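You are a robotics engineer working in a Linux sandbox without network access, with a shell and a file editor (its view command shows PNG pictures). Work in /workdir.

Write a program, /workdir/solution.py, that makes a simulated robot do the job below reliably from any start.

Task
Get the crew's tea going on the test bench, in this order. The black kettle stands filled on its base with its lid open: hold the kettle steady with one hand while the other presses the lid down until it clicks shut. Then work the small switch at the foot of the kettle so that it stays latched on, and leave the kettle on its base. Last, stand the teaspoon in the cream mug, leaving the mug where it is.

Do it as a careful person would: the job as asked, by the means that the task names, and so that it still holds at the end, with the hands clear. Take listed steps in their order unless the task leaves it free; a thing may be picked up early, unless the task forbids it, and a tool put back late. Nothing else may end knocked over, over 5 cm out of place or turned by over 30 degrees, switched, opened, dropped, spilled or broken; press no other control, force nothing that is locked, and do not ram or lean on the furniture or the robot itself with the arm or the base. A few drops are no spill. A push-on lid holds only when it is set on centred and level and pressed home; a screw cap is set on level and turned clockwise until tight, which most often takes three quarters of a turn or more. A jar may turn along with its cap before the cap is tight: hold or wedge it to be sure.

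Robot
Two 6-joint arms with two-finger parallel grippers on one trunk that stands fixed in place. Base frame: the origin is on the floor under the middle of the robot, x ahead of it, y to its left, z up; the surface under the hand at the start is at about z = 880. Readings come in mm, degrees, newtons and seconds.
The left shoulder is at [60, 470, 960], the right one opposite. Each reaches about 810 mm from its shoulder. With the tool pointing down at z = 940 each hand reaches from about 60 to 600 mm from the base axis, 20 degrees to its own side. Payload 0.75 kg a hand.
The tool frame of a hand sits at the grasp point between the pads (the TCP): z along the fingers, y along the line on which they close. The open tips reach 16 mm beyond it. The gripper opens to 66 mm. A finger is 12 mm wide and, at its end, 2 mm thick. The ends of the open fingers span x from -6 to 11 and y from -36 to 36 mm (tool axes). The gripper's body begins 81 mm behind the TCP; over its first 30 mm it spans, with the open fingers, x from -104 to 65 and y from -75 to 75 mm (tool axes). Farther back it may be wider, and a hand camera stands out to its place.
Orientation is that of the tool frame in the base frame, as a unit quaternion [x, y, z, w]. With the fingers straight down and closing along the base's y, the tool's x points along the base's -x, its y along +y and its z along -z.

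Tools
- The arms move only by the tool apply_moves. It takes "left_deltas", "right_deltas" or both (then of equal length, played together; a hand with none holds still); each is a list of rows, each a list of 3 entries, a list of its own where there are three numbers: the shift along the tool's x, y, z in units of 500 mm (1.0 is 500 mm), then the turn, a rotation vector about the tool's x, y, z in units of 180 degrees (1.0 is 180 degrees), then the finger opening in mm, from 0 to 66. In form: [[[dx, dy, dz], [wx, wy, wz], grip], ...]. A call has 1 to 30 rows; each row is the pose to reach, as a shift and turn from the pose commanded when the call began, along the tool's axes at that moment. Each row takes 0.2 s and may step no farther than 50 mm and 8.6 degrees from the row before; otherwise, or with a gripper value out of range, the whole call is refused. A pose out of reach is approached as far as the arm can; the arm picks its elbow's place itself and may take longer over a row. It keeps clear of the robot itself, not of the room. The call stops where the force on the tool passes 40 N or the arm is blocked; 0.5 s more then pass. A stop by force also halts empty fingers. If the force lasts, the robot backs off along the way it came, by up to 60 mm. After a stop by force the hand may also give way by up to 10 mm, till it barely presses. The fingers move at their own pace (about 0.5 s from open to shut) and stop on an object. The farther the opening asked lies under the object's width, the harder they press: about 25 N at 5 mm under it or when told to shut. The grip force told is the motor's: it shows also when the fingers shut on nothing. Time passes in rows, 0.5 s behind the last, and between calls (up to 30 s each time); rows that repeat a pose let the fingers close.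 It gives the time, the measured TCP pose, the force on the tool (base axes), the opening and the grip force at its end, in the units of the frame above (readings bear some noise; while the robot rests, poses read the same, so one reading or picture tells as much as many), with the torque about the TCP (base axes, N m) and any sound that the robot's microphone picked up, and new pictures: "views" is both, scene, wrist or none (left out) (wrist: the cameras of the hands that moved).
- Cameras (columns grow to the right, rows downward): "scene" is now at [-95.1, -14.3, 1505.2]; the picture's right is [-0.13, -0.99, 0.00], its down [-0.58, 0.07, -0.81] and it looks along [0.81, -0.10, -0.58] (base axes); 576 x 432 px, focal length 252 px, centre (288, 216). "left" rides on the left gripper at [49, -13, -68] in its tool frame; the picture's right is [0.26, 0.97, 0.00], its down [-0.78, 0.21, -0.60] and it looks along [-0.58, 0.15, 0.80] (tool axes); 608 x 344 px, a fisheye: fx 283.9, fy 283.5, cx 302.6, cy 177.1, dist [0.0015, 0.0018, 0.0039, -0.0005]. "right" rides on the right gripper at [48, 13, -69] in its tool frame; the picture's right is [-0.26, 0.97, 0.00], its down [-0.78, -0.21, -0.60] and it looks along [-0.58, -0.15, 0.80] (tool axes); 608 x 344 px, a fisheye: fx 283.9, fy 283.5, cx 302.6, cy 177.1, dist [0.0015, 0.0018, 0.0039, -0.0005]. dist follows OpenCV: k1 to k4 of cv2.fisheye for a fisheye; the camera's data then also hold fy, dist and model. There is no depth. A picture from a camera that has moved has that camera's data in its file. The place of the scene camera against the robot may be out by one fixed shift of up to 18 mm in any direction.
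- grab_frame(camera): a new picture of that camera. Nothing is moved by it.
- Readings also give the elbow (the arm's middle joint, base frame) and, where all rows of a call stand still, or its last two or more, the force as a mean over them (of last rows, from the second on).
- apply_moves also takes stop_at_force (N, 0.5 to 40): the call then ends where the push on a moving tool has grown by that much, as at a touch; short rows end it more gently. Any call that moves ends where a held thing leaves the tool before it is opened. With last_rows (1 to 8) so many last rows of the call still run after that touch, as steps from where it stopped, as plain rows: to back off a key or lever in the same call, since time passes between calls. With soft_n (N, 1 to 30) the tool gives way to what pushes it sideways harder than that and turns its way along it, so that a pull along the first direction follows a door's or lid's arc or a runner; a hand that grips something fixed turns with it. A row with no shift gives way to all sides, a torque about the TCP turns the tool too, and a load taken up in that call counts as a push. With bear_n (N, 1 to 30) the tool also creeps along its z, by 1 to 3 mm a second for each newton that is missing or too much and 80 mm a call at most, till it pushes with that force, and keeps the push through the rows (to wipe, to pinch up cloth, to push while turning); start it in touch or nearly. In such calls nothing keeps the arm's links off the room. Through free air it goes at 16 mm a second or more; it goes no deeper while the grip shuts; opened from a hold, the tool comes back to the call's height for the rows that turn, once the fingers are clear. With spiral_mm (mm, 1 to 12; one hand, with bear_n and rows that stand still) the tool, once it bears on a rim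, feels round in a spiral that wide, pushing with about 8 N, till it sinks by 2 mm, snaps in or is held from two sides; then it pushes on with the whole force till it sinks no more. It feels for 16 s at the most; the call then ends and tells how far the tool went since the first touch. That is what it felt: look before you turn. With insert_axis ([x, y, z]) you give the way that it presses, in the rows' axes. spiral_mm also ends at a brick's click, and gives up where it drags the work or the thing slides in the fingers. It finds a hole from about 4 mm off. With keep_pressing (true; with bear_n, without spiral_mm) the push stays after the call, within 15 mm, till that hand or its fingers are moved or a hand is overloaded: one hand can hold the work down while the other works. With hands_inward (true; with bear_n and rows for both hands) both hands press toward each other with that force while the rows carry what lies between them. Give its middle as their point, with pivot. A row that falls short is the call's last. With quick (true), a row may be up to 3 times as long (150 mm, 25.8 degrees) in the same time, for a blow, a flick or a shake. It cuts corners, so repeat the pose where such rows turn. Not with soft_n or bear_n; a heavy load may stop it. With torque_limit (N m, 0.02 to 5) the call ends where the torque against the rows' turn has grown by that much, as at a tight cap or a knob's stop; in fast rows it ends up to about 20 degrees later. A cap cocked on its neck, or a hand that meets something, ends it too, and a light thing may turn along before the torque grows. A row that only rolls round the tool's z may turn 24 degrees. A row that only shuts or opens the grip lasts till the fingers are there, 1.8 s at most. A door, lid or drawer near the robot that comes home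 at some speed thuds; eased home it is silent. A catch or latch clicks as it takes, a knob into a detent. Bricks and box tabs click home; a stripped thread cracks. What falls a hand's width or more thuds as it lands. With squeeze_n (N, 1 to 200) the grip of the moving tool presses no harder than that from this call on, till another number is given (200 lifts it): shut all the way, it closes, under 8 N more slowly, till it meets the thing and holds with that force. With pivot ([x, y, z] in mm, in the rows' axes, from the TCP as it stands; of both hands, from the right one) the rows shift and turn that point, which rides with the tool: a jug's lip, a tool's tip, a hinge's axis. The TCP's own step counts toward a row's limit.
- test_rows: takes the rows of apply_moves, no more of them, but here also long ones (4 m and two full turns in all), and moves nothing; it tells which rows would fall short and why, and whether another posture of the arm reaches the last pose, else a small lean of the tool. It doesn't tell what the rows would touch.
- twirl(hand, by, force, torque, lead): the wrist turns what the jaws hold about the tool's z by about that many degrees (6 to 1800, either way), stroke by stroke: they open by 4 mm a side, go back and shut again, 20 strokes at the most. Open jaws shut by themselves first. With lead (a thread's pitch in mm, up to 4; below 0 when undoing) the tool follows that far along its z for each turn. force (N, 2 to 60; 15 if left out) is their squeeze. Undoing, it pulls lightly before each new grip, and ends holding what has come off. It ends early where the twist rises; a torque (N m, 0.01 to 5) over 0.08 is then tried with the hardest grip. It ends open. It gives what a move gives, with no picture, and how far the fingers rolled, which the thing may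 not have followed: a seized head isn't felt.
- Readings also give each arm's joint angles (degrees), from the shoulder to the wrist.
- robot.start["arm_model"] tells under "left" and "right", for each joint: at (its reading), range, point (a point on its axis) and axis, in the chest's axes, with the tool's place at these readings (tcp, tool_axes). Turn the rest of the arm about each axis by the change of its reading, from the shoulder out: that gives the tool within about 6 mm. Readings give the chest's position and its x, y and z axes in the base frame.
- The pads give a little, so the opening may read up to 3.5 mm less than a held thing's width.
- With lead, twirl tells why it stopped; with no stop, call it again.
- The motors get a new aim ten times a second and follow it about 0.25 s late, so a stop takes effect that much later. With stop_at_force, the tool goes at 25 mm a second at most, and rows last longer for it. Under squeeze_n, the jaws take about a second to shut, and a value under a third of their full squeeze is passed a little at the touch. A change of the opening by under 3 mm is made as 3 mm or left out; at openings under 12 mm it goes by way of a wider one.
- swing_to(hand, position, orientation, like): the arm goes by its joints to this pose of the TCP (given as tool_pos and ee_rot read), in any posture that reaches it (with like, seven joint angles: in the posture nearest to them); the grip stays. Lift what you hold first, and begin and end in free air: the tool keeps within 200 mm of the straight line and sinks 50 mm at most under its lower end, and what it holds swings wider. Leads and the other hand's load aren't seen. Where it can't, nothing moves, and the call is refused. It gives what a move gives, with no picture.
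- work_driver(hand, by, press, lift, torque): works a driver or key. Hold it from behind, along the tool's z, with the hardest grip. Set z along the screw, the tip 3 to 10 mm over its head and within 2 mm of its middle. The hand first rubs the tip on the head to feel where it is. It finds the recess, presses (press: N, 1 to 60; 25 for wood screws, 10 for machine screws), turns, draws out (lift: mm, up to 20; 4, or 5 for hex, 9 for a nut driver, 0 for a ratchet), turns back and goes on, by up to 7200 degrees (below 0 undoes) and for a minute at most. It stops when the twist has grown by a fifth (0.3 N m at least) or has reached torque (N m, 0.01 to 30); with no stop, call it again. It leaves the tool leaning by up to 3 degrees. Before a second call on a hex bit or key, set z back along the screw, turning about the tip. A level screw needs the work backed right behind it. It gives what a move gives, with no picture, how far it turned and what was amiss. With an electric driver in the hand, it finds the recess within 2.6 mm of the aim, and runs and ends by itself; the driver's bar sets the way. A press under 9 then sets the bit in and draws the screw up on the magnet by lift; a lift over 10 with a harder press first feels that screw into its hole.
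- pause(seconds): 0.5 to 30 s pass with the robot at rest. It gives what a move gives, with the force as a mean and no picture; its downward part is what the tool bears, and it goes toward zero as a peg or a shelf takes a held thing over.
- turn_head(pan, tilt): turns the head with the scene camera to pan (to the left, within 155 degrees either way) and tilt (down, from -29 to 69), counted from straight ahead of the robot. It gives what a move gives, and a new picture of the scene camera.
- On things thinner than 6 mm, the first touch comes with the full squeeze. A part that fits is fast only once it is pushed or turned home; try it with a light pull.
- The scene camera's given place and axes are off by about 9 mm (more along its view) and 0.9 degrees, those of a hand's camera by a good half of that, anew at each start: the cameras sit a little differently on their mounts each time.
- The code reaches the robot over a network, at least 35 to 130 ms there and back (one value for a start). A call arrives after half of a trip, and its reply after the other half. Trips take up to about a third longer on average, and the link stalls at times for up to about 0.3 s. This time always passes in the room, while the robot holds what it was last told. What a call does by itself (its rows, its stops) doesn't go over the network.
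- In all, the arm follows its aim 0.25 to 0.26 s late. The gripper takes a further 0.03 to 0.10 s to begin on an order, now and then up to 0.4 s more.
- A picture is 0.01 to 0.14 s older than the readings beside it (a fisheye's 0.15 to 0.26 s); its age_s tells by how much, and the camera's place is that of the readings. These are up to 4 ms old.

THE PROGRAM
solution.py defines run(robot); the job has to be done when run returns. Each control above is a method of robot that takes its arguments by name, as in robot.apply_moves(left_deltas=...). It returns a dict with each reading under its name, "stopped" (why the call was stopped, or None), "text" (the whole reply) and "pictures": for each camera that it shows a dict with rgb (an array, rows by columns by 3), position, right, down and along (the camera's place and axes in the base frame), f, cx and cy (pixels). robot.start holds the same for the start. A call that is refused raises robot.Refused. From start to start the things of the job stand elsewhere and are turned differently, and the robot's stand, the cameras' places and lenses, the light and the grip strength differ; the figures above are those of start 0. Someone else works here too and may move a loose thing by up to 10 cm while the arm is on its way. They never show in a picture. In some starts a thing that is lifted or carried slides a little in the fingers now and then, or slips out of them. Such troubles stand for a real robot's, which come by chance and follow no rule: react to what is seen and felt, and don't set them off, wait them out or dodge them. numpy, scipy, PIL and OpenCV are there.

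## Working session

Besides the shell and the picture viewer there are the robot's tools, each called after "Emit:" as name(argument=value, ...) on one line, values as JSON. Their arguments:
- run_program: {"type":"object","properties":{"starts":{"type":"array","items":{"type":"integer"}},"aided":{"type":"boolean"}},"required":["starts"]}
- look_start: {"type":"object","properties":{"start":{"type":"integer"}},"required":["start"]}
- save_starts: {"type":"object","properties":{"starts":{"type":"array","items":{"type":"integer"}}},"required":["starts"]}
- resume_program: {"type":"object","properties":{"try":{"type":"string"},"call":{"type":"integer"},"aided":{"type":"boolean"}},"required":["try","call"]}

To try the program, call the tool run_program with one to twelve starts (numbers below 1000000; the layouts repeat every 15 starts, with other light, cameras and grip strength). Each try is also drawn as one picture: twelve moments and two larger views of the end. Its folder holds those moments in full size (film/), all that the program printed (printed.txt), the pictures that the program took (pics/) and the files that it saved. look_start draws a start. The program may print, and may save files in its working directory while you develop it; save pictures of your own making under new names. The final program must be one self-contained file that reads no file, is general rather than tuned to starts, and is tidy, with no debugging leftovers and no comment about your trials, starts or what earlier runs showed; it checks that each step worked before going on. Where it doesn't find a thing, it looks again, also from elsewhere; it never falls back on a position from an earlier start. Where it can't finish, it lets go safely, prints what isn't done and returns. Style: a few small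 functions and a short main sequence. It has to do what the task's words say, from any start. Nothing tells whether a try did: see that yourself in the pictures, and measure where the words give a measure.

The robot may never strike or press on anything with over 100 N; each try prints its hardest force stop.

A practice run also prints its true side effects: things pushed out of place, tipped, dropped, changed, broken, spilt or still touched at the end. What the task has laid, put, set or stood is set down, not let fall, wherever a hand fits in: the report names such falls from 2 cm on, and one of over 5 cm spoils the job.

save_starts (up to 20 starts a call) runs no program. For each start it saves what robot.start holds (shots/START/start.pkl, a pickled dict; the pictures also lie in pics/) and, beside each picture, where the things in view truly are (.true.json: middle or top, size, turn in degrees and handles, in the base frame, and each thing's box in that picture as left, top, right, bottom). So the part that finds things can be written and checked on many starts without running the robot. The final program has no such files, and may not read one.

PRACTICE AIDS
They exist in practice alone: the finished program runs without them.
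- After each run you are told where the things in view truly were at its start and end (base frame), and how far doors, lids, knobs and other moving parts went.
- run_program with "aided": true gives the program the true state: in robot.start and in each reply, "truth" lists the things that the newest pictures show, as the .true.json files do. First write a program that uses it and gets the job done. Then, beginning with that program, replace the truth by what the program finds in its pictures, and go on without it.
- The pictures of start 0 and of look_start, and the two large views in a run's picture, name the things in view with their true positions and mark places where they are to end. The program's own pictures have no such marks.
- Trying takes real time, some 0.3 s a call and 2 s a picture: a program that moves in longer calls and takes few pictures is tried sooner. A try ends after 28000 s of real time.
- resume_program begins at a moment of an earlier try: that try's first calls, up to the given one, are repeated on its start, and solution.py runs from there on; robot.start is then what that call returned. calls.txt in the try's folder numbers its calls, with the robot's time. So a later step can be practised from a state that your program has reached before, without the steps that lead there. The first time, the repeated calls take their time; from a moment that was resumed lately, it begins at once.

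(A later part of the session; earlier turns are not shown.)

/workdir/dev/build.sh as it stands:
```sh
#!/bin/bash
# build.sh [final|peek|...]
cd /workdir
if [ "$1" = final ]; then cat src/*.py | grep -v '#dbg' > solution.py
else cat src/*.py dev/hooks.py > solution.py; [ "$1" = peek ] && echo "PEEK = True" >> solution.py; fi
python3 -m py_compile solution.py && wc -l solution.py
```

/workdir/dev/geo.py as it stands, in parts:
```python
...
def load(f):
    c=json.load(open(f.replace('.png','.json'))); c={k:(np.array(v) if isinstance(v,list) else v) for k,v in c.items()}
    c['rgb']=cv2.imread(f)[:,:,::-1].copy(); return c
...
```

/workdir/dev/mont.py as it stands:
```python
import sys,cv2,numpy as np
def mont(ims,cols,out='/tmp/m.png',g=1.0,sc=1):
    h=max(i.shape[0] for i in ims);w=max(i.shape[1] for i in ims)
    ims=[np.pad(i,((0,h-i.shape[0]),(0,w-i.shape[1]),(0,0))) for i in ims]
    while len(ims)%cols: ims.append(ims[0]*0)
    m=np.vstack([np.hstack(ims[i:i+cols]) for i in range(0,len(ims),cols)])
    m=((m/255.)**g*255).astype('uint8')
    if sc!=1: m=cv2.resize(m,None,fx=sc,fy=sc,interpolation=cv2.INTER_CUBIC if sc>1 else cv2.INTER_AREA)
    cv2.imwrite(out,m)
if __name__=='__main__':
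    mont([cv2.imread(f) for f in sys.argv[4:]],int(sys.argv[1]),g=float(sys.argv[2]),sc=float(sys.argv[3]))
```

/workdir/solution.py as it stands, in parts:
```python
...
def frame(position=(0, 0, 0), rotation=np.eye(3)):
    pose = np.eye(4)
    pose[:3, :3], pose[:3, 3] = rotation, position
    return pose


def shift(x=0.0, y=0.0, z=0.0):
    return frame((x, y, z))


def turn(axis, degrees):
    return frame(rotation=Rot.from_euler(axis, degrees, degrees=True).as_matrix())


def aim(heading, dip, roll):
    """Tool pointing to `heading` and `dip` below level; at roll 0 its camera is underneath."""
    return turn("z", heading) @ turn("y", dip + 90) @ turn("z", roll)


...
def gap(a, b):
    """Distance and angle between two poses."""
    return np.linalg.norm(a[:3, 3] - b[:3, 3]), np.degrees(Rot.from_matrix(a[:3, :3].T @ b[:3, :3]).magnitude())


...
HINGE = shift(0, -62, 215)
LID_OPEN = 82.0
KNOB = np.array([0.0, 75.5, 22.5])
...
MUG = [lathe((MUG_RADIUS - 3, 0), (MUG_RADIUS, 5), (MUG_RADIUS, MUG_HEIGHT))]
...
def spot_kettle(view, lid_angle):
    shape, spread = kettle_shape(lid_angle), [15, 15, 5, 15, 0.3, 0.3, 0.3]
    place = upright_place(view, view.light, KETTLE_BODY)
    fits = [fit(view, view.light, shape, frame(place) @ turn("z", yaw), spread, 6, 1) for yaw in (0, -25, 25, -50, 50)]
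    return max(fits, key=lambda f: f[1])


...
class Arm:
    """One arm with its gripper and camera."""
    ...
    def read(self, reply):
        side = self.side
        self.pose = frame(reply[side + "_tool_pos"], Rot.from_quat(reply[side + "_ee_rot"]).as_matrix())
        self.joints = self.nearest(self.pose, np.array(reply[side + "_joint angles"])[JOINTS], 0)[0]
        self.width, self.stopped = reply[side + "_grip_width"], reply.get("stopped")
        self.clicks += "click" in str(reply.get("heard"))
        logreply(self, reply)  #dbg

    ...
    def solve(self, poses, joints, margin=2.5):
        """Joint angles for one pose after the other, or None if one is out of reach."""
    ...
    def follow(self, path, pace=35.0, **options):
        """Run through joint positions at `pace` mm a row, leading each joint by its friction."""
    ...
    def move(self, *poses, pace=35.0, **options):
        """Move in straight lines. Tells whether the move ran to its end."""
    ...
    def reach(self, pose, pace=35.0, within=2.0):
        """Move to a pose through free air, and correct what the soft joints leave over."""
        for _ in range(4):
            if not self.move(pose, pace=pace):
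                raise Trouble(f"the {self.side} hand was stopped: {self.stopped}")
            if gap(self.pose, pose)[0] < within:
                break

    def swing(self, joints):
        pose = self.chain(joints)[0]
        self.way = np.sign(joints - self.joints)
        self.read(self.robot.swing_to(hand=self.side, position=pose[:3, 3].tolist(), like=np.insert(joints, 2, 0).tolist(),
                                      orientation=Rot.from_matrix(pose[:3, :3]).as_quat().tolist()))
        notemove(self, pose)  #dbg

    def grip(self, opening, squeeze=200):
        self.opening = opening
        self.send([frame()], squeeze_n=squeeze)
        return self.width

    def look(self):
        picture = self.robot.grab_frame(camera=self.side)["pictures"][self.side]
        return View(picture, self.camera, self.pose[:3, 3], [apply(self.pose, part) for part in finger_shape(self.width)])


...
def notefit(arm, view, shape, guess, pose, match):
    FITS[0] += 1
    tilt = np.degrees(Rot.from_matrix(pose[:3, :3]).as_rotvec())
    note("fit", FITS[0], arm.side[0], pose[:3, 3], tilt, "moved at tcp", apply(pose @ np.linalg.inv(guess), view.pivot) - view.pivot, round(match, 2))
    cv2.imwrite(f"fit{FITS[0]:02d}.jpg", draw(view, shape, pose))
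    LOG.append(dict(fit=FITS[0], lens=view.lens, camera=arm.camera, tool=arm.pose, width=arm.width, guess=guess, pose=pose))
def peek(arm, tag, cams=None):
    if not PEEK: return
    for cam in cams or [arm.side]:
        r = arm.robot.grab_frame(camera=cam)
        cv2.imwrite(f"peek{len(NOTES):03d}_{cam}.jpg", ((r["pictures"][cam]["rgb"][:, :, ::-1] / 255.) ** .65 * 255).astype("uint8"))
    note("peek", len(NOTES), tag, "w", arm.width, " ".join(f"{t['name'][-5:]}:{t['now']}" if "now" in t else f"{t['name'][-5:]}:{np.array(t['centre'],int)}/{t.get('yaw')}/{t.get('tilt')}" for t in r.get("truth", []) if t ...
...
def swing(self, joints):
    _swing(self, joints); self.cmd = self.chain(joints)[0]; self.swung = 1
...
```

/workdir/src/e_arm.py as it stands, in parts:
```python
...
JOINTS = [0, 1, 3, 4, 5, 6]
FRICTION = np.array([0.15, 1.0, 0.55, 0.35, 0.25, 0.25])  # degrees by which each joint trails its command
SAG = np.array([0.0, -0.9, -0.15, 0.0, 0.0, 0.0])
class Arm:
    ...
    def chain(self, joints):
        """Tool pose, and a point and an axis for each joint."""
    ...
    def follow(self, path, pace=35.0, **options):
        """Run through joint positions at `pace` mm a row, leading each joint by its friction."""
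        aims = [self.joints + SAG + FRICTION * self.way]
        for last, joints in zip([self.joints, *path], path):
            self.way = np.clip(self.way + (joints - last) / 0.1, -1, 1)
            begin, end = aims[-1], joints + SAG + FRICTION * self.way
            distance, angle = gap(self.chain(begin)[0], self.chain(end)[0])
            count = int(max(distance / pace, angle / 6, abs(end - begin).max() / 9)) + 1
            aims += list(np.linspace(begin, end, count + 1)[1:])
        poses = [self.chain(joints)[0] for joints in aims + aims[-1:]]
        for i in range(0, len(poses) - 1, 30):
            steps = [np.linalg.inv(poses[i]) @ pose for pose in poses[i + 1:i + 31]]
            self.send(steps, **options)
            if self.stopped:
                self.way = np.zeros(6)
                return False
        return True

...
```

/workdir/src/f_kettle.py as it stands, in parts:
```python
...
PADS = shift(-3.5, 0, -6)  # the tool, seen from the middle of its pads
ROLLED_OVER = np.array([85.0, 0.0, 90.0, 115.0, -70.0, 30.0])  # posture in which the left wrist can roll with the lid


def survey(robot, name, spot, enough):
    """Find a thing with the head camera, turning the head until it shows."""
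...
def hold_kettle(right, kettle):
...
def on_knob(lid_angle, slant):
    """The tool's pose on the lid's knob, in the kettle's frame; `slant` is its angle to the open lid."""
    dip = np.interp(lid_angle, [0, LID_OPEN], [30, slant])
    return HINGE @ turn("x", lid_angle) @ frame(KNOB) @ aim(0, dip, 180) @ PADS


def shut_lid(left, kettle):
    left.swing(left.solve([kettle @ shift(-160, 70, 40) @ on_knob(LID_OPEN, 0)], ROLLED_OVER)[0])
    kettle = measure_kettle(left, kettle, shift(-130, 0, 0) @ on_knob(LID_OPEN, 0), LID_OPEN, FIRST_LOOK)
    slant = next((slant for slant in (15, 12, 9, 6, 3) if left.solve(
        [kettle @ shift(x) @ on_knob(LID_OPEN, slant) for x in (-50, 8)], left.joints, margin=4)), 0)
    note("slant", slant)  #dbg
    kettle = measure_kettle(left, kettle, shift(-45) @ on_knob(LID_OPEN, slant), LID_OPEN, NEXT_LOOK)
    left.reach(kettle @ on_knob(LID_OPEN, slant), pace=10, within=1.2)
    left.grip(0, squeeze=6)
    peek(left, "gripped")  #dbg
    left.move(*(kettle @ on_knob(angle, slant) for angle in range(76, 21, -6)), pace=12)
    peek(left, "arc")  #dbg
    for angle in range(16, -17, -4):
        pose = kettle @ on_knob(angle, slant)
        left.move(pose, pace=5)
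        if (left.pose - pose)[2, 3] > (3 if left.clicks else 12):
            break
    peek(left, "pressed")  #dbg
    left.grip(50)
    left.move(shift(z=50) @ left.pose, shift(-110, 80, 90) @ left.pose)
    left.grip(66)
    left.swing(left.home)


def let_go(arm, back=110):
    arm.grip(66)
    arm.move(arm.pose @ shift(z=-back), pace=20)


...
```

```bash
cd /workdir/runs; grep -v '^ [0-9-]' 010_start1/notes.txt | sed -n '/survey spoon/,$p' | sed 's/ f \[[^]]*\]//; s/  */ /g' | cut -c1-170; echo; sed -n '/fit 3/,$p' 010_start3/notes.txt | head -16| sed 's/  */ /g' | cut -c1-170; cd 010_start1; ls *.jpg | tr '\n' ' '; python3 ../../dev/mont.py 3 1 0.8 fit07.jpg fit08.jpg $(ls peek*jpg | tail -n +5 | head -5) fit09.jpg fit10.jpg $(ls peek*jpg | tail -n +10 | head -3)
```

```text
survey spoon [ 300. -188. 880.] 56 0.72
survey mug [ 441.1 -124.7 879.8] 0 0.93
fit 7 r [ 286. -198. 880.] [ 0. 0. 60.] moved at tcp [ -6.7 -14.7 0. ] 0.68
 mv r t 96.00 [ 248.5 -265.9 949.8] err [ 0.8 -1.5 -0.3] 0.40 w 65.90 q [ 40. -28. 143. 16. 37. -30.]
fit 8 r [ 286. -202. 880.] [ 0. 0. 60.] moved at tcp [ 0. -4. 0.] 0.62
 mv r t 98.80 [ 265.6 -240.8 925.6] err [2.9 1.6 2.5] 0.50 w 27.80 q [ 43. -19. 142. 18. 28. -31.]
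peek 51 over spoon w 27.80 ettle:[416 69 994]/-90.0/0 e lid:-0.0 witch:14.0 spoon:[ 293 -183 887]/59.0/0 mug:[ 441 -138 927]/-68.0/0
 mv r t 101.70 [ 262.1 -243.6 897.9] err [-0.6 -1.2 -0.2] 0.50 w 27.80 q [ 43. -15. 145. 22. 23. -36.]
 mv r t 103.00 [ 262.2 -243.2 895.6] err [-0.5 -0.8 5.5] 0.80 w 28.50 q [ 43. -15. 146. 24. 21. -38.]
 mv r t 104.00 [ 261.9 -243.3 895.6] err [-0.8 -0.9 5.5] 0.80 w 28.50 q [ 43. -15. 146. 24. 21. -38.]
peek 55 touched w 28.50 ettle:[416 69 994]/-90.0/0 e lid:-0.0 witch:14.0 spoon:[ 293 -183 887]/59.0/0 mug:[ 441 -138 927]/-68.0/0
peek 56 pinched w 8.50 ettle:[416 69 994]/-90.0/0 e lid:-0.0 witch:14.0 spoon:[ 297 -184 887]/58.0/4 mug:[ 441 -138 927]/-68.0/0
 mv r t 107.50 [ 263.1 -243.4 929.2] err [1.6 0.1 3. ] 0.90 w 8.50 q [ 43. -21. 143. 17. 28. -30.]
 mv r t 109.30 [ 263.3 -244.6 1038.7] err [ 0.2 -1.2 -0.5] 0.40 w 8.10 q [ 42. -29. 127. 11. 52. -22.]
peek 59 lifted w 8.10 ettle:[416 69 994]/-90.0/0 e lid:-0.0 witch:14.0 spoon:[ 287 -203 976]/59.0/53 mug:[ 441 -138 927]/-68.0/0
standing plans [(28, 75), (32, 60), (35, 90), (39, 30)]
fit 9 r [ 431. -122.9 884.2] [0.6 0.7 0.2] moved at tcp [-6.9 -0.5 3.8] 1.00
 mv r t 119.60 [ 436.1 -120.4 1127.2] err [ 0.4 -1.2 -1.2] 0.70 w 8.10 q [ 31. 8. 80. 37. 60. 126.]
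fit 10 r [ 431. -122.9 884.2] [0.6 0.7 0.2] moved at tcp [0. 0. 0.] 0.00
 mv r t 120.60 [ 435.1 -118.5 1125.9] err [-0.6 0.7 -2.5] 0.50 w 8.10 q [ 31. 7. 81. 38. 59. 127.]
peek 75 over mug w 8.10 ettle:[416 69 994]/-90.0/0 e lid:-0.0 witch:14.0 spoon:[ 450 -61 1073]/74.0/134 mug:[ 441 -138 927]/-68.0/0
 mv r t 124.90 [ 432.8 -117.9 1013.7] err [-1.5 0.2 0.3] 0.50 w 8.10 q [ 32. 10. 99. 50. 44. 107.]
peek 77 in mug w 8.10 ettle:[416 69 994]/-90.0/0 e lid:-0.0 witch:14.0 spoon:[449 -61 960]/74.0/134 mug:[ 441 -138 927]/-68.0/0
peek 78 released w 30.30 ettle:[416 69 994]/-90.0/0 e lid:-0.0 witch:14.0 spoon:[450 -63 940]/73.0/124 mug:[ 441 -138 927]/-68.0/0
 mv r t 129.50 [ 421.7 -169.9 1102. ] err [ 1.7 -1.1 2.2] 0.20 w 30.30 q [ 26. 0. 95. 43. 58. 115.]
peek 80 end w 65.90 ettle:[416 69 994]/-90.0/0 e lid:-0.0 witch:14.0 spoon:[450 -63 940]/73.0/124 mug:[ 441 -138 927]/-68.0/0

fit 3 l [518.7 44.4 874.5] [-1.2 1.2 0.3] moved at tcp [-2.2 -6.4 -1.4] 0.90
slant 3
 mv l t 25.40 [ 474.4 -22.1 1168.8] err [ 0.4 -1.6 -0.5] 0.40 f [-8.2 17.1 -3.8] w 66.00 q [ 67. 43. 39. 94. -70. 0.]
fit 4 l [518.8 46.4 875.3] [-0.8 1.1 0.8] moved at tcp [ 0.3 -0.3 0.4] 0.90
 mv l t 27.90 [ 518.6 -19.3 1167.7] err [-0.7 0.9 -1.1] 0.50 f [-9.3 16.5 -1.7] w 66.00 q [ 63. 54. 19. 99. -68. -10.]
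 !! left 28.80 click None
 mv l t 28.80 [ 520. -20. 1169.3] err [0.7 0.2 0.5] 0.30 f [-1.7 6.1 0.8] w 66.00 q [ 63. 56. 16. 99. -68. -12.]
peek 19 gripped w 0.00 ettle:[521 19 994]/-89.0/0 e lid:-0.0 witch:0.0 spoon:[ 386 -207 887]/-64.0/0 mug:[ 547 -329 927]/-82.0/0
 mv l t 38.40 [ 520.2 41.2 1139.2] err [ 3.2 -8.7 0.5] 3.70 f [ 1.3 -3.4 -4.8] w 0.00 q [ 59. 58. 2. 119. -87. 29.]
peek 21 arc w 0.00 ettle:[521 19 994]/-89.0/0 e lid:-0.0 witch:0.0 spoon:[ 386 -207 887]/-64.0/0 mug:[ 547 -329 927]/-82.0/0
Traceback (most recent call last):
 File "solution.py", line 736, in run
 try: _run(robot)
 ~~~~^^^^^^^
 File "solution.py", line 686, in run
 shut_lid(left, kettle)
fit01.jpg fit02.jpg fit03.jpg fit04.jpg fit05.jpg fit06.jpg fit07.jpg fit08.jpg fit09.jpg fit10.jpg peek020_left.jpg peek022_left.jpg peek030_left.jpg peek043_right.jpg peek051_right.jpg peek055_right.jpg peek056_right.jpg peek059_right.jpg peek059_scene.jpg peek075_scene.jpg peek077_right.jpg peek077_scene.jpg peek078_right.jpg peek080_right.jpg peek080_scene.jpg 
```

View /tmp/m.png

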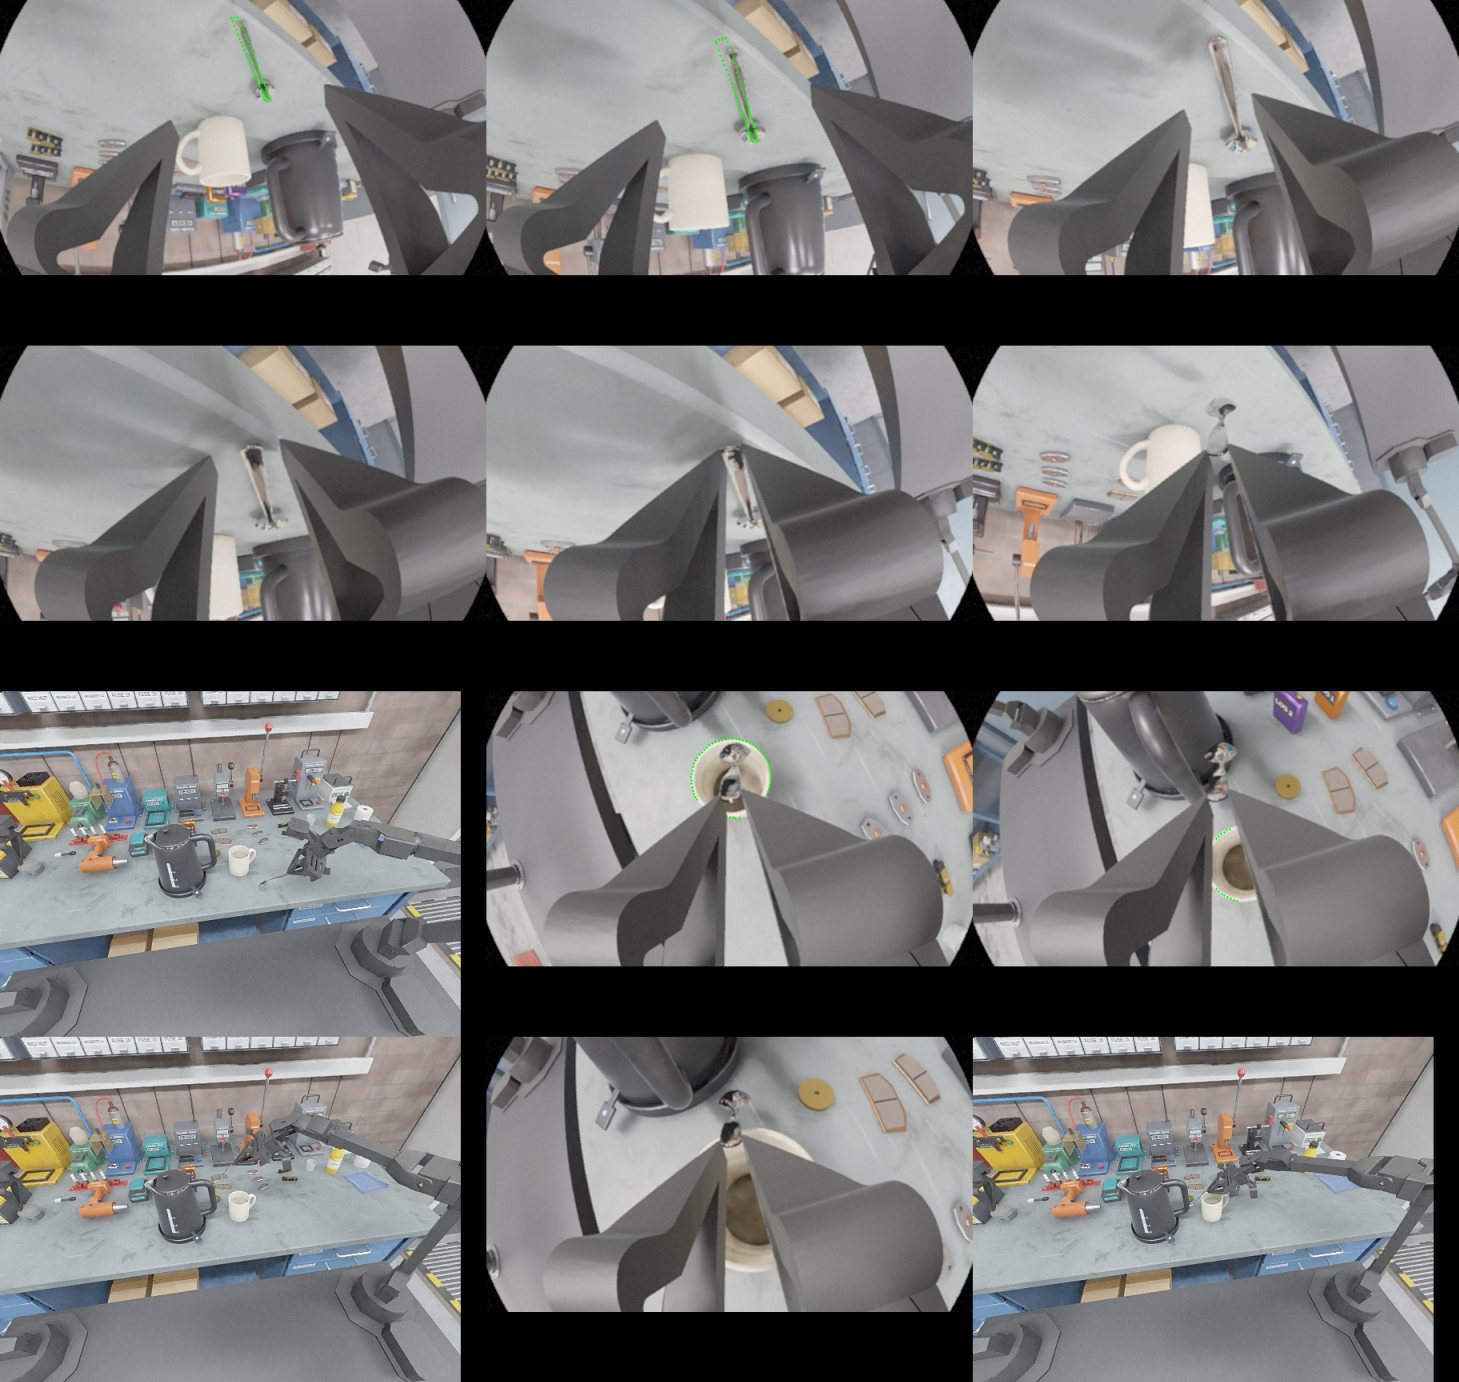

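```bash
cd /workdir/runs; grep -v '^ [0-9-]' 010_start14/notes.txt | sed -n '/survey spoon/,$p' | sed 's/ f \[[^]]*\]//; s/  */ /g; s/ettle.*spoon:/spoon:/' | cut -c1-170; cd 010_start14; python3 ../../dev/mont.py 3 1 0.8 fit07.jpg fit08.jpg $(ls peek*right.jpg | tail -n +2 | head -4) fit09.jpg fit10.jpg $(ls peek*right.jpg | tail -n 1)
```

```text
survey spoon [ 404. -120. 880.] 88 0.57
survey mug [ 376.5 -309.3 882.1] 0 1.00
fit 7 r [ 392. -132. 880.] [ 0. 0. 96.] moved at tcp [ -6.5 -11.3 0. ] 0.72
 mv r t 94.10 [ 393.8 -167.1 954.2] err [-2.1 2.2 -1.8] 0.80 w 65.50 q [ 42. 20. 82. 1. 78. -54.]
fit 8 r [ 388. -132. 880.] [ 0. 0. 96.] moved at tcp [-4. -0. 0.] 0.72
 mv r t 96.90 [ 392.9 -170.9 924.1] err [ 1. -1.6 3.1] 0.90 w 27.60 q [ 42. 21. 88. -1. 71. -53.]
peek 50 over spoon w 27.60 spoon:[ 386 -124 887]/92.0/0 mug:[ 365 -278 927]/69.0/0
 mv r t 99.50 [ 390.2 -167.9 896.1] err [-1.7 1.4 0.1] 0.60 w 27.60 q [ 42. 23. 90. 1. 67. -54.]
 mv r t 100.90 [ 391. -168.1 895.2] err [-0.9 1.2 7.2] 0.70 w 26.20 q [ 42. 23. 91. 0. 66. -53.]
 mv r t 101.90 [ 390.8 -168. 895.2] err [-1.1 1.3 7.2] 1.00 w 26.60 q [ 42. 23. 90. 0. 66. -53.]
peek 54 touched w 26.60 spoon:[ 386 -124 887]/92.0/0 mug:[ 365 -278 927]/69.0/0
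peek 55 pinched w 8.20 spoon:[ 389 -124 887]/92.0/0 mug:[ 365 -278 927]/69.0/0
 mv r t 105.20 [ 392.2 -170.2 923.6] err [-0.2 -1.2 -1.5] 0.60 w 7.90 q [ 42. 21. 88. -0. 71. -53.]
 mv r t 106.90 [ 392.4 -169.8 1034.1] err [0.2 0.4 0.5] 0.20 w 7.90 q [ 42. 18. 71. -0. 91. -53.]
peek 58 lifted w 7.90 spoon:[ 387 -125 1026]/93.0/1 mug:[ 365 -278 927]/69.0/0
standing plans [(86, 75), (88, 90), (91, 105), (93, 120)]
fit 9 r [ 357. -309.3 877. ] [-1.5 0. 0.3] moved at tcp [-19. 6.2 -1.7] 0.88
 mv r t 119.60 [ 361.6 -296.5 1109.7] err [ 2.8 0.2 -1.8] 0.30 w 7.90 q [ -3. -16. 127. 81. 74. 71.]
fit 10 r [ 357. -309.3 877. ] [-1.5 0. 0.3] moved at tcp [ 0. 0. -0.] 0.00
 mv r t 120.70 [ 357.9 -295.8 1113.4] err [-0.9 0.9 1.9] 0.20 w 7.90 q [ -3. -17. 128. 81. 75. 72.]
peek 74 over mug w 7.90 spoon:[ 363 -300 1077]/-122.0/82 mug:[ 365 -278 927]/69.0/0
 mv r t 124.50 [ 360.5 -300. 994.7] err [ 1.7 -0.2 -1.9] 0.30 w 7.90 q [ -4. -2. 140. 89. 73. 44.]
peek 76 in mug w 7.90 spoon:[ 370 -306 956]/-120.0/81 mug:[ 365 -278 927]/69.0/0
peek 77 released w 30.00 spoon:[ 374 -285 949]/-106.0/67 mug:[ 365 -278 927]/69.0/0
 mv r t 128.50 [ 341.5 -365.7 1052.2] err [-1.1 0. 1.6] 0.80 w 30.00 q [-20. -12. 135. 76. 87. 55.]
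peek 79 end w 66.00 spoon:[ 374 -285 949]/-106.0/67 mug:[ 365 -278 927]/69.0/0
```

View /tmp/m.png

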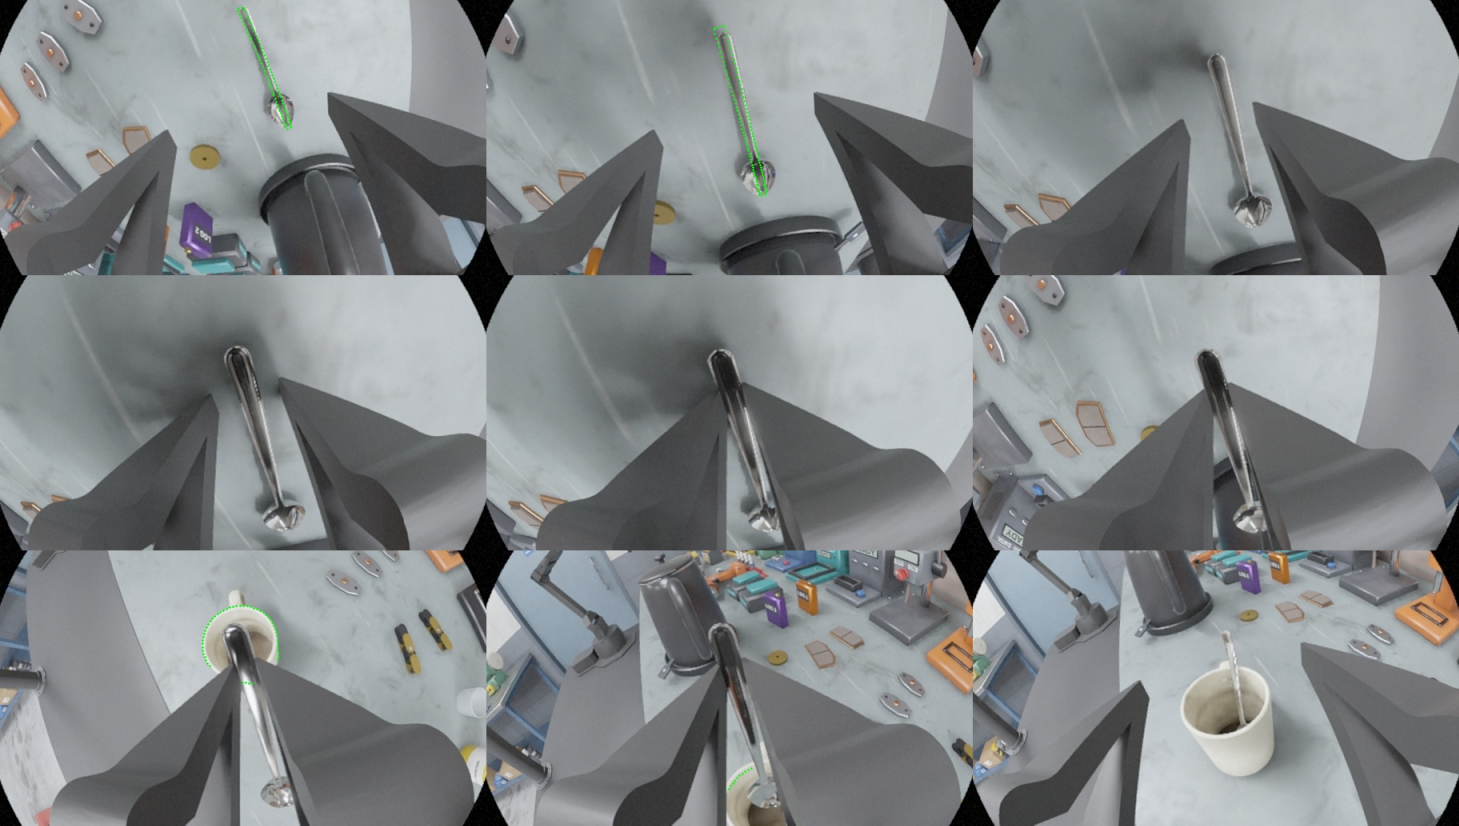

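```bash
cd /workdir/dev; cat > fr.py <<'E'
import pickle,sys,numpy as np
np.set_printoptions(precision=2,suppress=True,linewidth=200)
for f in sys.argv[1:]:
    L=[r for r in pickle.load(open(f+'/log.pkl','rb')) if 'lead' in r]
    for side in('right','left'):
        s=''
        for j in range(6):
            o=[]
            for sg in(1,-1):
                a=[r['lead'][j] for r in L if r['side']==side and r['dq'][j]*sg>1.0 and r['way'][j]*sg>.9]
                o.append(f'{np.median(a):.2f}±{np.std(a):.1f}' if a else '-')
            s+=' | '+' '.join(o)
        print(f[-8:],side[0],s)
E
python3 fr.py ../runs/010_*
cd ../src; python3 - <<'E'
s=open('f_kettle.py').read()
s=s.replace('''    dip = np.interp(lid_angle, [0, LID_OPEN], [30, slant])
    return HINGE @ turn("x", lid_angle) @ frame(KNOB) @ aim(0, dip, 180) @ PADS''','''    dip = np.interp(lid_angle, [0, 45], [28, slant])
    return HINGE @ turn("x", lid_angle) @ frame(KNOB) @ aim(0, dip, 0) @ PADS''')
s=s.replace("ROLLED_OVER = np.array([85.0, 0.0, 90.0, 115.0, -70.0, 30.0])  # posture in which the left wrist can roll with the lid\n","")
s=s.replace("    left.swing(left.solve([kettle @ shift(-160, 70, 40) @ on_knob(LID_OPEN, 0)], ROLLED_OVER)[0])\n","    left.follow(left.solve([kettle @ shift(-160, 70, 40) @ on_knob(LID_OPEN, 0)], left.home + [80, 20, 0, -80, -20, 0]))\n")
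s=s.replace("    left.swing(left.home)","    left.follow([left.home])")
s=s.replace("    left.reach(kettle @ on_knob(LID_OPEN, slant), pace=10, within=1.2)\n","    left.grip(44)\n    left.reach(kettle @ on_knob(LID_OPEN, slant), pace=10, within=2)\n    peek(left, 'at knob', ['left', 'scene'])  #dbg\n")
s=s.replace("(15, 12, 9, 6, 3)","(12, 10, 8, 6, 4, 2)")
open('f_kettle.py','w').write(s)
E
cd ../dev; ./build.sh peek; cat >> ../solution.py <<'E'
def _run(robot):
    left, right = Arm(robot, "left"), Arm(robot, "right")
    kettle = survey(robot, "kettle", lambda view: spot_kettle(view, LID_OPEN), 0.7)
    spoon = survey(robot, "spoon", spot_spoon, 0.5)
    if kettle[0, 3] > 480:
        for p in (shift(0, -60, 60) @ aim(90, 55, 0), shift(0, -50, 25) @ aim(90, 48, 0), shift(0, -20, 60) @ aim(90, 90, 0)):
            for sg in (0, 180):
                q = right.solve([spoon @ turn("z", sg) @ p], right.home + [30, 0, 0, 0, -30, 0])
                if q: right.follow(q); v = right.look(); notefit(right, v, MUG, spoon, spoon, 0.); break
        right.move(shift(z=120) @ right.pose); right.follow([right.home])
    hold_kettle(right, kettle)
    shut_lid(left, kettle)
    let_go(right)
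E
```

```text
0_start1 r  | -0.13±0.2 -0.40±0.2 | 0.14±0.2 -1.65±0.5 | 0.32±0.2 -0.44±0.2 | 0.86±0.5 0.81±0.4 | 0.19±0.1 -0.47±0.3 | -0.08±0.4 -0.48±0.3
0_start1 l  | 0.49±0.0 -0.11±0.1 | -0.08±0.2 -2.44±0.5 | 0.18±0.2 -1.26±0.5 | -0.03±0.2 -0.40±0.3 | 0.28±0.2 -0.51±0.2 | 0.35±0.3 -0.29±0.4
_start14 r  | -0.14±0.1 -0.15±0.2 | 0.06±0.3 -1.66±0.6 | 0.47±0.2 -0.56±0.3 | 0.54±0.4 0.66±0.3 | -0.04±0.2 -0.25±0.3 | -0.08±0.2 -0.35±0.3
_start14 l  | 0.16±0.0 -0.03±0.1 | -0.29±0.2 -1.63±0.4 | -0.01±0.2 -0.86±0.4 | -0.08±0.1 -0.80±0.0 | 0.30±0.2 -0.38±0.0 | 0.07±0.3 -0.25±0.1
0_start3 r  | 0.10±0.2 - | -0.08±0.2 -0.73±0.0 | 0.89±0.6 0.25±0.1 | 0.62±0.1 0.63±0.1 | -0.34±0.1 -0.17±0.4 | -0.32±0.0 -0.59±0.0
0_start3 l  | - -0.15±0.1 | 0.40±1.1 - | - -2.09±2.2 | -0.14±0.6 - | -0.12±0.0 - | -27.38±0.0 -0.92±1.3
740 solution.py
```

Emit:
run_program(starts=[3,12], aided=true)

```text
start 3: the program ran to its end; ended at 11 s after 7 calls; force stops 0; side effects: none; picture: runs/011_start3/film.png
truly, at the start (base frame, mm): kettle middle [520.0, 19.0, 994.0], turned -90.0 degrees; kettle lid middle [521.0, -3.0, 1152.0], turned to 81.7 degrees (shut 0.0, open 82.0); kettle switch middle [423.0, -5.0, 918.0], turned to 0.0 degrees (shut 0.0, open 14.0); teaspoon middle [386.0, -207.0, 887.0], turned -64.0 degrees; mug middle [547.0, -329.0, 927.0], turned -82.0 degrees
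truly, at the end (base frame, mm): kettle middle [520.0, 19.0, 994.0], turned -90.0 degrees; kettle lid middle [521.0, -3.0, 1152.0], turned to 81.7 degrees (shut 0.0, open 82.0); kettle switch middle [423.0, -5.0, 918.0], turned to 0.0 degrees (shut 0.0, open 14.0); teaspoon middle [386.0, -207.0, 887.0], turned -64.0 degrees; mug middle [547.0, -329.0, 927.0], turned -82.0 degrees; ride height shim middle [645.0, -90.0, 883.0], turned -90.0 degrees; kettle base middle [520.0, 50.0, 891.0], turned -90.0 degrees; fairing fastener middle [690.0, -314.0, 886.0], turned -62.0 degrees; used brake pad middle [721.0, -130.0, 883.0], turned -102.0 degrees; 32 mm bearing middle [473.0, -409.0, 577.0], turned -90.0 degrees; fairing fastener middle [750.0, -302.0, 886.0], turned -76.0 degrees; chain offcut middle [722.0, -442.0, 890.0], turned -101.0 degrees; data logger middle [710.0, 20.0, 919.0], turned -82.0 degrees
truly, parts that move: kettle lid turns from 0 (shut) to 82 (open) degrees: 81.7 at the start, 81.7 to 81.7 on the way, 81.7 at the end; kettle switch turns from 0 (shut) to 14 (open) degrees: 0 at the start, 0 to 0 on the way, 0 at the end; chain link turns from -50 (shut) to 50 (open) degrees: -0 at the start, -0 to -0 on the way, -0 at the end; chain link turns from -50 (shut) to 50 (open) degrees: -0 at the start, -0 to -0 on the way, -0 at the end; chain link turns from -50 (shut) to 50 (open) degrees: 0 at the start, 0 to 0 on the way, 0 at the end
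teps, **options)
    ~~~~~~~~~^^^^^^^^^^^^^^^^^^
  File "solution.py", line 729, in send
    _send(self, steps, **o)
    ~~~~~^^^^^^^^^^^^^^^^^^
  File "solution.py", line 407, in send
    self.read(self.robot.apply_moves(**{self.side + "_deltas": rows}, **options))
              ~~~~~~~~~~~~~~~~~~~~~~^^^^^^^^^^^^^^^^^^^^^^^^^^^^^^^^^^^^^^^^^^^^
           ~~~~~~~~~~~~^^
Refused: row 8 steps farther than a row can; nothing moved

start 12: the program ran to its end; ended at 54 s after 35 calls; force stops 0; side effects: kettle is still touched; picture: runs/011_start12/film.png
truly, at the start (base frame, mm): kettle middle [370.0, 19.0, 994.0], turned -90.0 degrees; kettle lid middle [371.0, -3.0, 1152.0], turned to 81.7 degrees (shut 0.0, open 82.0); kettle switch middle [273.0, -5.0, 918.0], turned to 0.0 degrees (shut 0.0, open 14.0); teaspoon middle [274.0, -247.0, 887.0], turned -62.0 degrees; mug middle [481.0, -160.0, 927.0], turned 179.0 degrees; heat gun trigger middle [528.0, 394.0, 907.0], slid to -0.0 (shut 0.0, open 4.0); heat gun middle [549.0, 364.0, 908.0], turned -90.0 degrees; chain link middle [564.0, -481.0, 890.0], turned to 0.0 degrees (shut -50.0, open 50.0); piston middle [510.0, 650.0, 902.0], turned -90.0 degrees; chain link middle [567.0, -465.0, 890.0], turned to -0.0 degrees (shut -50.0, open 50.0); chain offcut middle [572.0, -442.0, 890.0], turned -101.0 degrees; chain link middle [576.0, -419.0, 890.0], turned to -0.0 degrees (shut -50.0, open 50.0); lid middle [610.0, -680.0, 1023.0], turned -90.0 degrees; fairing fastener middle [540.0, -314.0, 886.0], turned -62.0 degrees; sleeved sensor adaptor middle [595.0, 565.0, 886.0], turned -86.0 degrees; brake fluid bottle middle [610.0, -680.0, 954.0], turned -90.0 degrees
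truly, at the end (base frame, mm): kettle middle [375.0, 20.0, 994.0], turned -92.0 degrees; kettle lid middle [376.0, 48.0, 1095.0], turned to -0.0 degrees (shut 0.0, open 82.0); kettle switch middle [277.0, -1.0, 918.0], turned to 0.0 degrees (shut 0.0, open 14.0); teaspoon middle [274.0, -247.0, 887.0], turned -62.0 degrees; mug middle [481.0, -160.0, 927.0], turned 179.0 degrees; kettle base middle [371.0, 50.0, 891.0], turned -90.0 degrees; data logger middle [560.0, 20.0, 919.0], turned -82.0 degrees; used brake pad middle [571.0, -130.0, 883.0], turned -102.0 degrees; data logger middle [650.0, 20.0, 919.0], turned -90.0 degrees; tool battery pack middle [580.0, 140.0, 911.0], turned -95.0 degrees; brake pad middle [651.0, -120.0, 884.0], turned -85.0 degrees; fairing fastener middle [540.0, -314.0, 886.0], turned -62.0 degrees; fairing fastener middle [600.0, -302.0, 886.0], turned -76.0 degrees; tool battery pack middle [580.0, 240.0, 911.0], turned -86.0 degrees; chain offcut middle [572.0, -442.0, 890.0], turned -101.0 degrees
truly, parts that move: kettle lid turns from 0 (shut) to 82 (open) degrees: 81.7 at the start, -0 to 81.8 on the way, -0 at the end; kettle switch turns from 0 (shut) to 14 (open) degrees: 0 at the start, 0 to 0 on the way, 0 at the end; heat gun trigger slides from 0 (shut) to 4 (open) mm: -0 at the start, -0 to -0 on the way, -0 at the end; chain link turns from -50 (shut) to 50 (open) degrees: 0 at the start, 0 to 0 on the way, 0 at the end; chain link turns from -50 (shut) to 50 (open) degrees: -0 at the start, -0 to -0 on the way, -0 at the end; chain link turns from -50 (shut) to 50 (open) degrees: -0 at the start, -0 to -0 on the way, -0 at the end; chain link turns from -50 (shut) to 50 (open) degrees: 0 at the start, 0 to 0 on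 the way, 0 at the end; chain link turns from -50 (shut) to 50 (open) degrees: -0 at the start, -0 to -0 on the way, -0 at the end
teps, **options)
    ~~~~~~~~~^^^^^^^^^^^^^^^^^^
  File "solution.py", line 729, in send
    _send(self, steps, **o)
    ~~~~~^^^^^^^^^^^^^^^^^^
  File "solution.py", line 407, in send
    self.read(self.robot.apply_moves(**{self.side + "_deltas": rows}, **options))
              ~~~~~~~~~~~~~~~~~~~~~~^^^^^^^^^^^^^^^^^^^^^^^^^^^^^^^^^^^^^^^^^^^^
           ~~~~~~~~~~~~^^
Refused: row 1 steps farther than a row can; nothing moved
```

```bash
cd /workdir/src; python3 - <<'E'
s=open('e_arm.py').read()
s=s.replace("[0.15, 1.0, 0.55, 0.35, 0.25, 0.25]","[0.1, 0.8, 0.45, 0.15, 0.2, 0.15]")
s=s.replace('''            distance, angle = gap(self.chain(begin)[0], self.chain(end)[0])
            count = int(max(distance / pace, angle / 6, abs(end - begin).max() / 9)) + 1
''','''            probes = [self.chain(between_)[0] for between_ in np.linspace(begin, end, 5)]
            distance, angle = 4 * np.max([gap(a, b) for a, b in zip(probes, probes[1:])], 0)
            count = int(max(distance / pace, angle / 6, abs(end - begin).max() / 9)) + 1
''').replace("between_","angles")
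open('e_arm.py','w').write(s)
E
cd ..; sed -n '/^def _run/,$p' solution.py > /tmp/tail.py; dev/build.sh peek; cat /tmp/tail.py >> solution.py; cd runs/011_start12; sed -n '/fit 3/,/Trace/p' notes.txt | sed 's/  */ /g; s/spoon:.*//' | cut -c1-170; python3 ../../dev/mont.py 3 1 0.8 fit03.jpg fit04.jpg peek*left.jpg peek*scene.jpg
```

```text
741 solution.py
fit 3 l [358.8 55.6 870.9] [1.9 0.4 0. ] moved at tcp [-11.7 1.3 -10.9] 0.75
slant 12
 mv l t 27.60 [ 310.6 -31.3 1161. ] err [-0.1 1. -1. ] 0.60 f [-3.3 27.7 -6.5] w 66.00 q [ 84. 43. 42. -88. 96. 1.]
fit 4 l [367.6 57.2 874.6] [ 2. -1. -1.6] moved at tcp [-0.4 2.6 2.4] 0.73
 mv l t 31.20 [ 354.3 -32.7 1162.6] err [-0.9 -1.7 -2.6] 0.90 f [-0.1 -6.7 -2.4] w 44.00 q [ 80. 43. 43. -90. 90. 1.]
 mv l t 32.20 [ 354.5 -31.1 1167.6] err [-0.7 -0.1 2.4] 0.40 f [-0.3 0.7 -6.6] w 44.00 q [ 80. 43. 42. -89. 90. 1.]
 mv l t 33.10 [ 355.6 -30.7 1165.6] err [0.4 0.3 0.4] 0.30 f [ 4.4 -25.5 5.2] w 44.00 q [ 80. 43. 43. -90. 90. 1.]
peek 18 at knob w 44.00 ettle:[371 19 994]/-90.0/0 e lid:81.8 witch:0.0 
peek 19 gripped w 23.30 ettle:[371 19 994]/-90.0/0 e lid:81.6 witch:0.0 
 mv l t 40.30 [ 353.2 43.8 1144.4] err [-5.2 -1.9 1. ] 1.10 f [ 0.5 -19.4 5.2] w 23.40 q [ 77. 20. 72. -72. 83. 66.]
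peek 21 arc w 23.40 ettle:[371 20 994]/-90.0/0 e lid:23.2 witch:0.0 
 mv l t 41.90 [ 357.4 50.2 1136.1] err [-1.5 -1. -1.1] 0.40 f [ -1.4 -19.6 4.4] w 23.40 q [ 76. 18. 76. -70. 80. 71.]
 mv l t 43.10 [ 358.3 53.3 1132. ] err [-0.9 -1.2 -0.8] 0.50 f [ -1.3 -17.8 4.1] w 23.40 q [ 75. 17. 77. -68. 79. 74.]
 mv l t 44.30 [ 358.8 56.3 1127.1] err [-0.7 -1.2 -1. ] 0.20 f [ -1.5 -20.3 3.4] w 23.40 q [ 75. 16. 79. -67. 77. 78.]
 mv l t 45.40 [ 359.4 59.4 1122.1] err [-0.4 -0.7 -1.2] 0.50 f [ -0.5 -17.4 1.3] w 23.40 q [ 74. 14. 81. -64. 74. 81.]
 !! left 46.60 click None
 mv l t 46.60 [ 358.6 61.6 1118.9] err [-1.5 -0.9 0.6] 0.60 f [ -2.3 -14.8 -0.1] w 23.50 q [ 74. 13. 83. -64. 72. 85.]
 mv l t 47.80 [ 358.5 62.4 1118.1] err [-1.7 -2. 5.1] 0.70 f [ -2.4 -19.9 3.9] w 23.40 q [ 73. 11. 85. -64. 69. 90.]
peek 29 pressed w 23.40 ettle:[375 20 994]/-92.0/0 e lid:-0.0 witch:0.0 
 mv l t 52.60 [ 257.5 149.6 1209.1] err [9.4 7.7 1.2] 2.30 f [ 2.6 -13.1 5.6] w 50.40 q [ 87. -8. 92. -64. 89. 85.]
Traceback (most recent call last):
```

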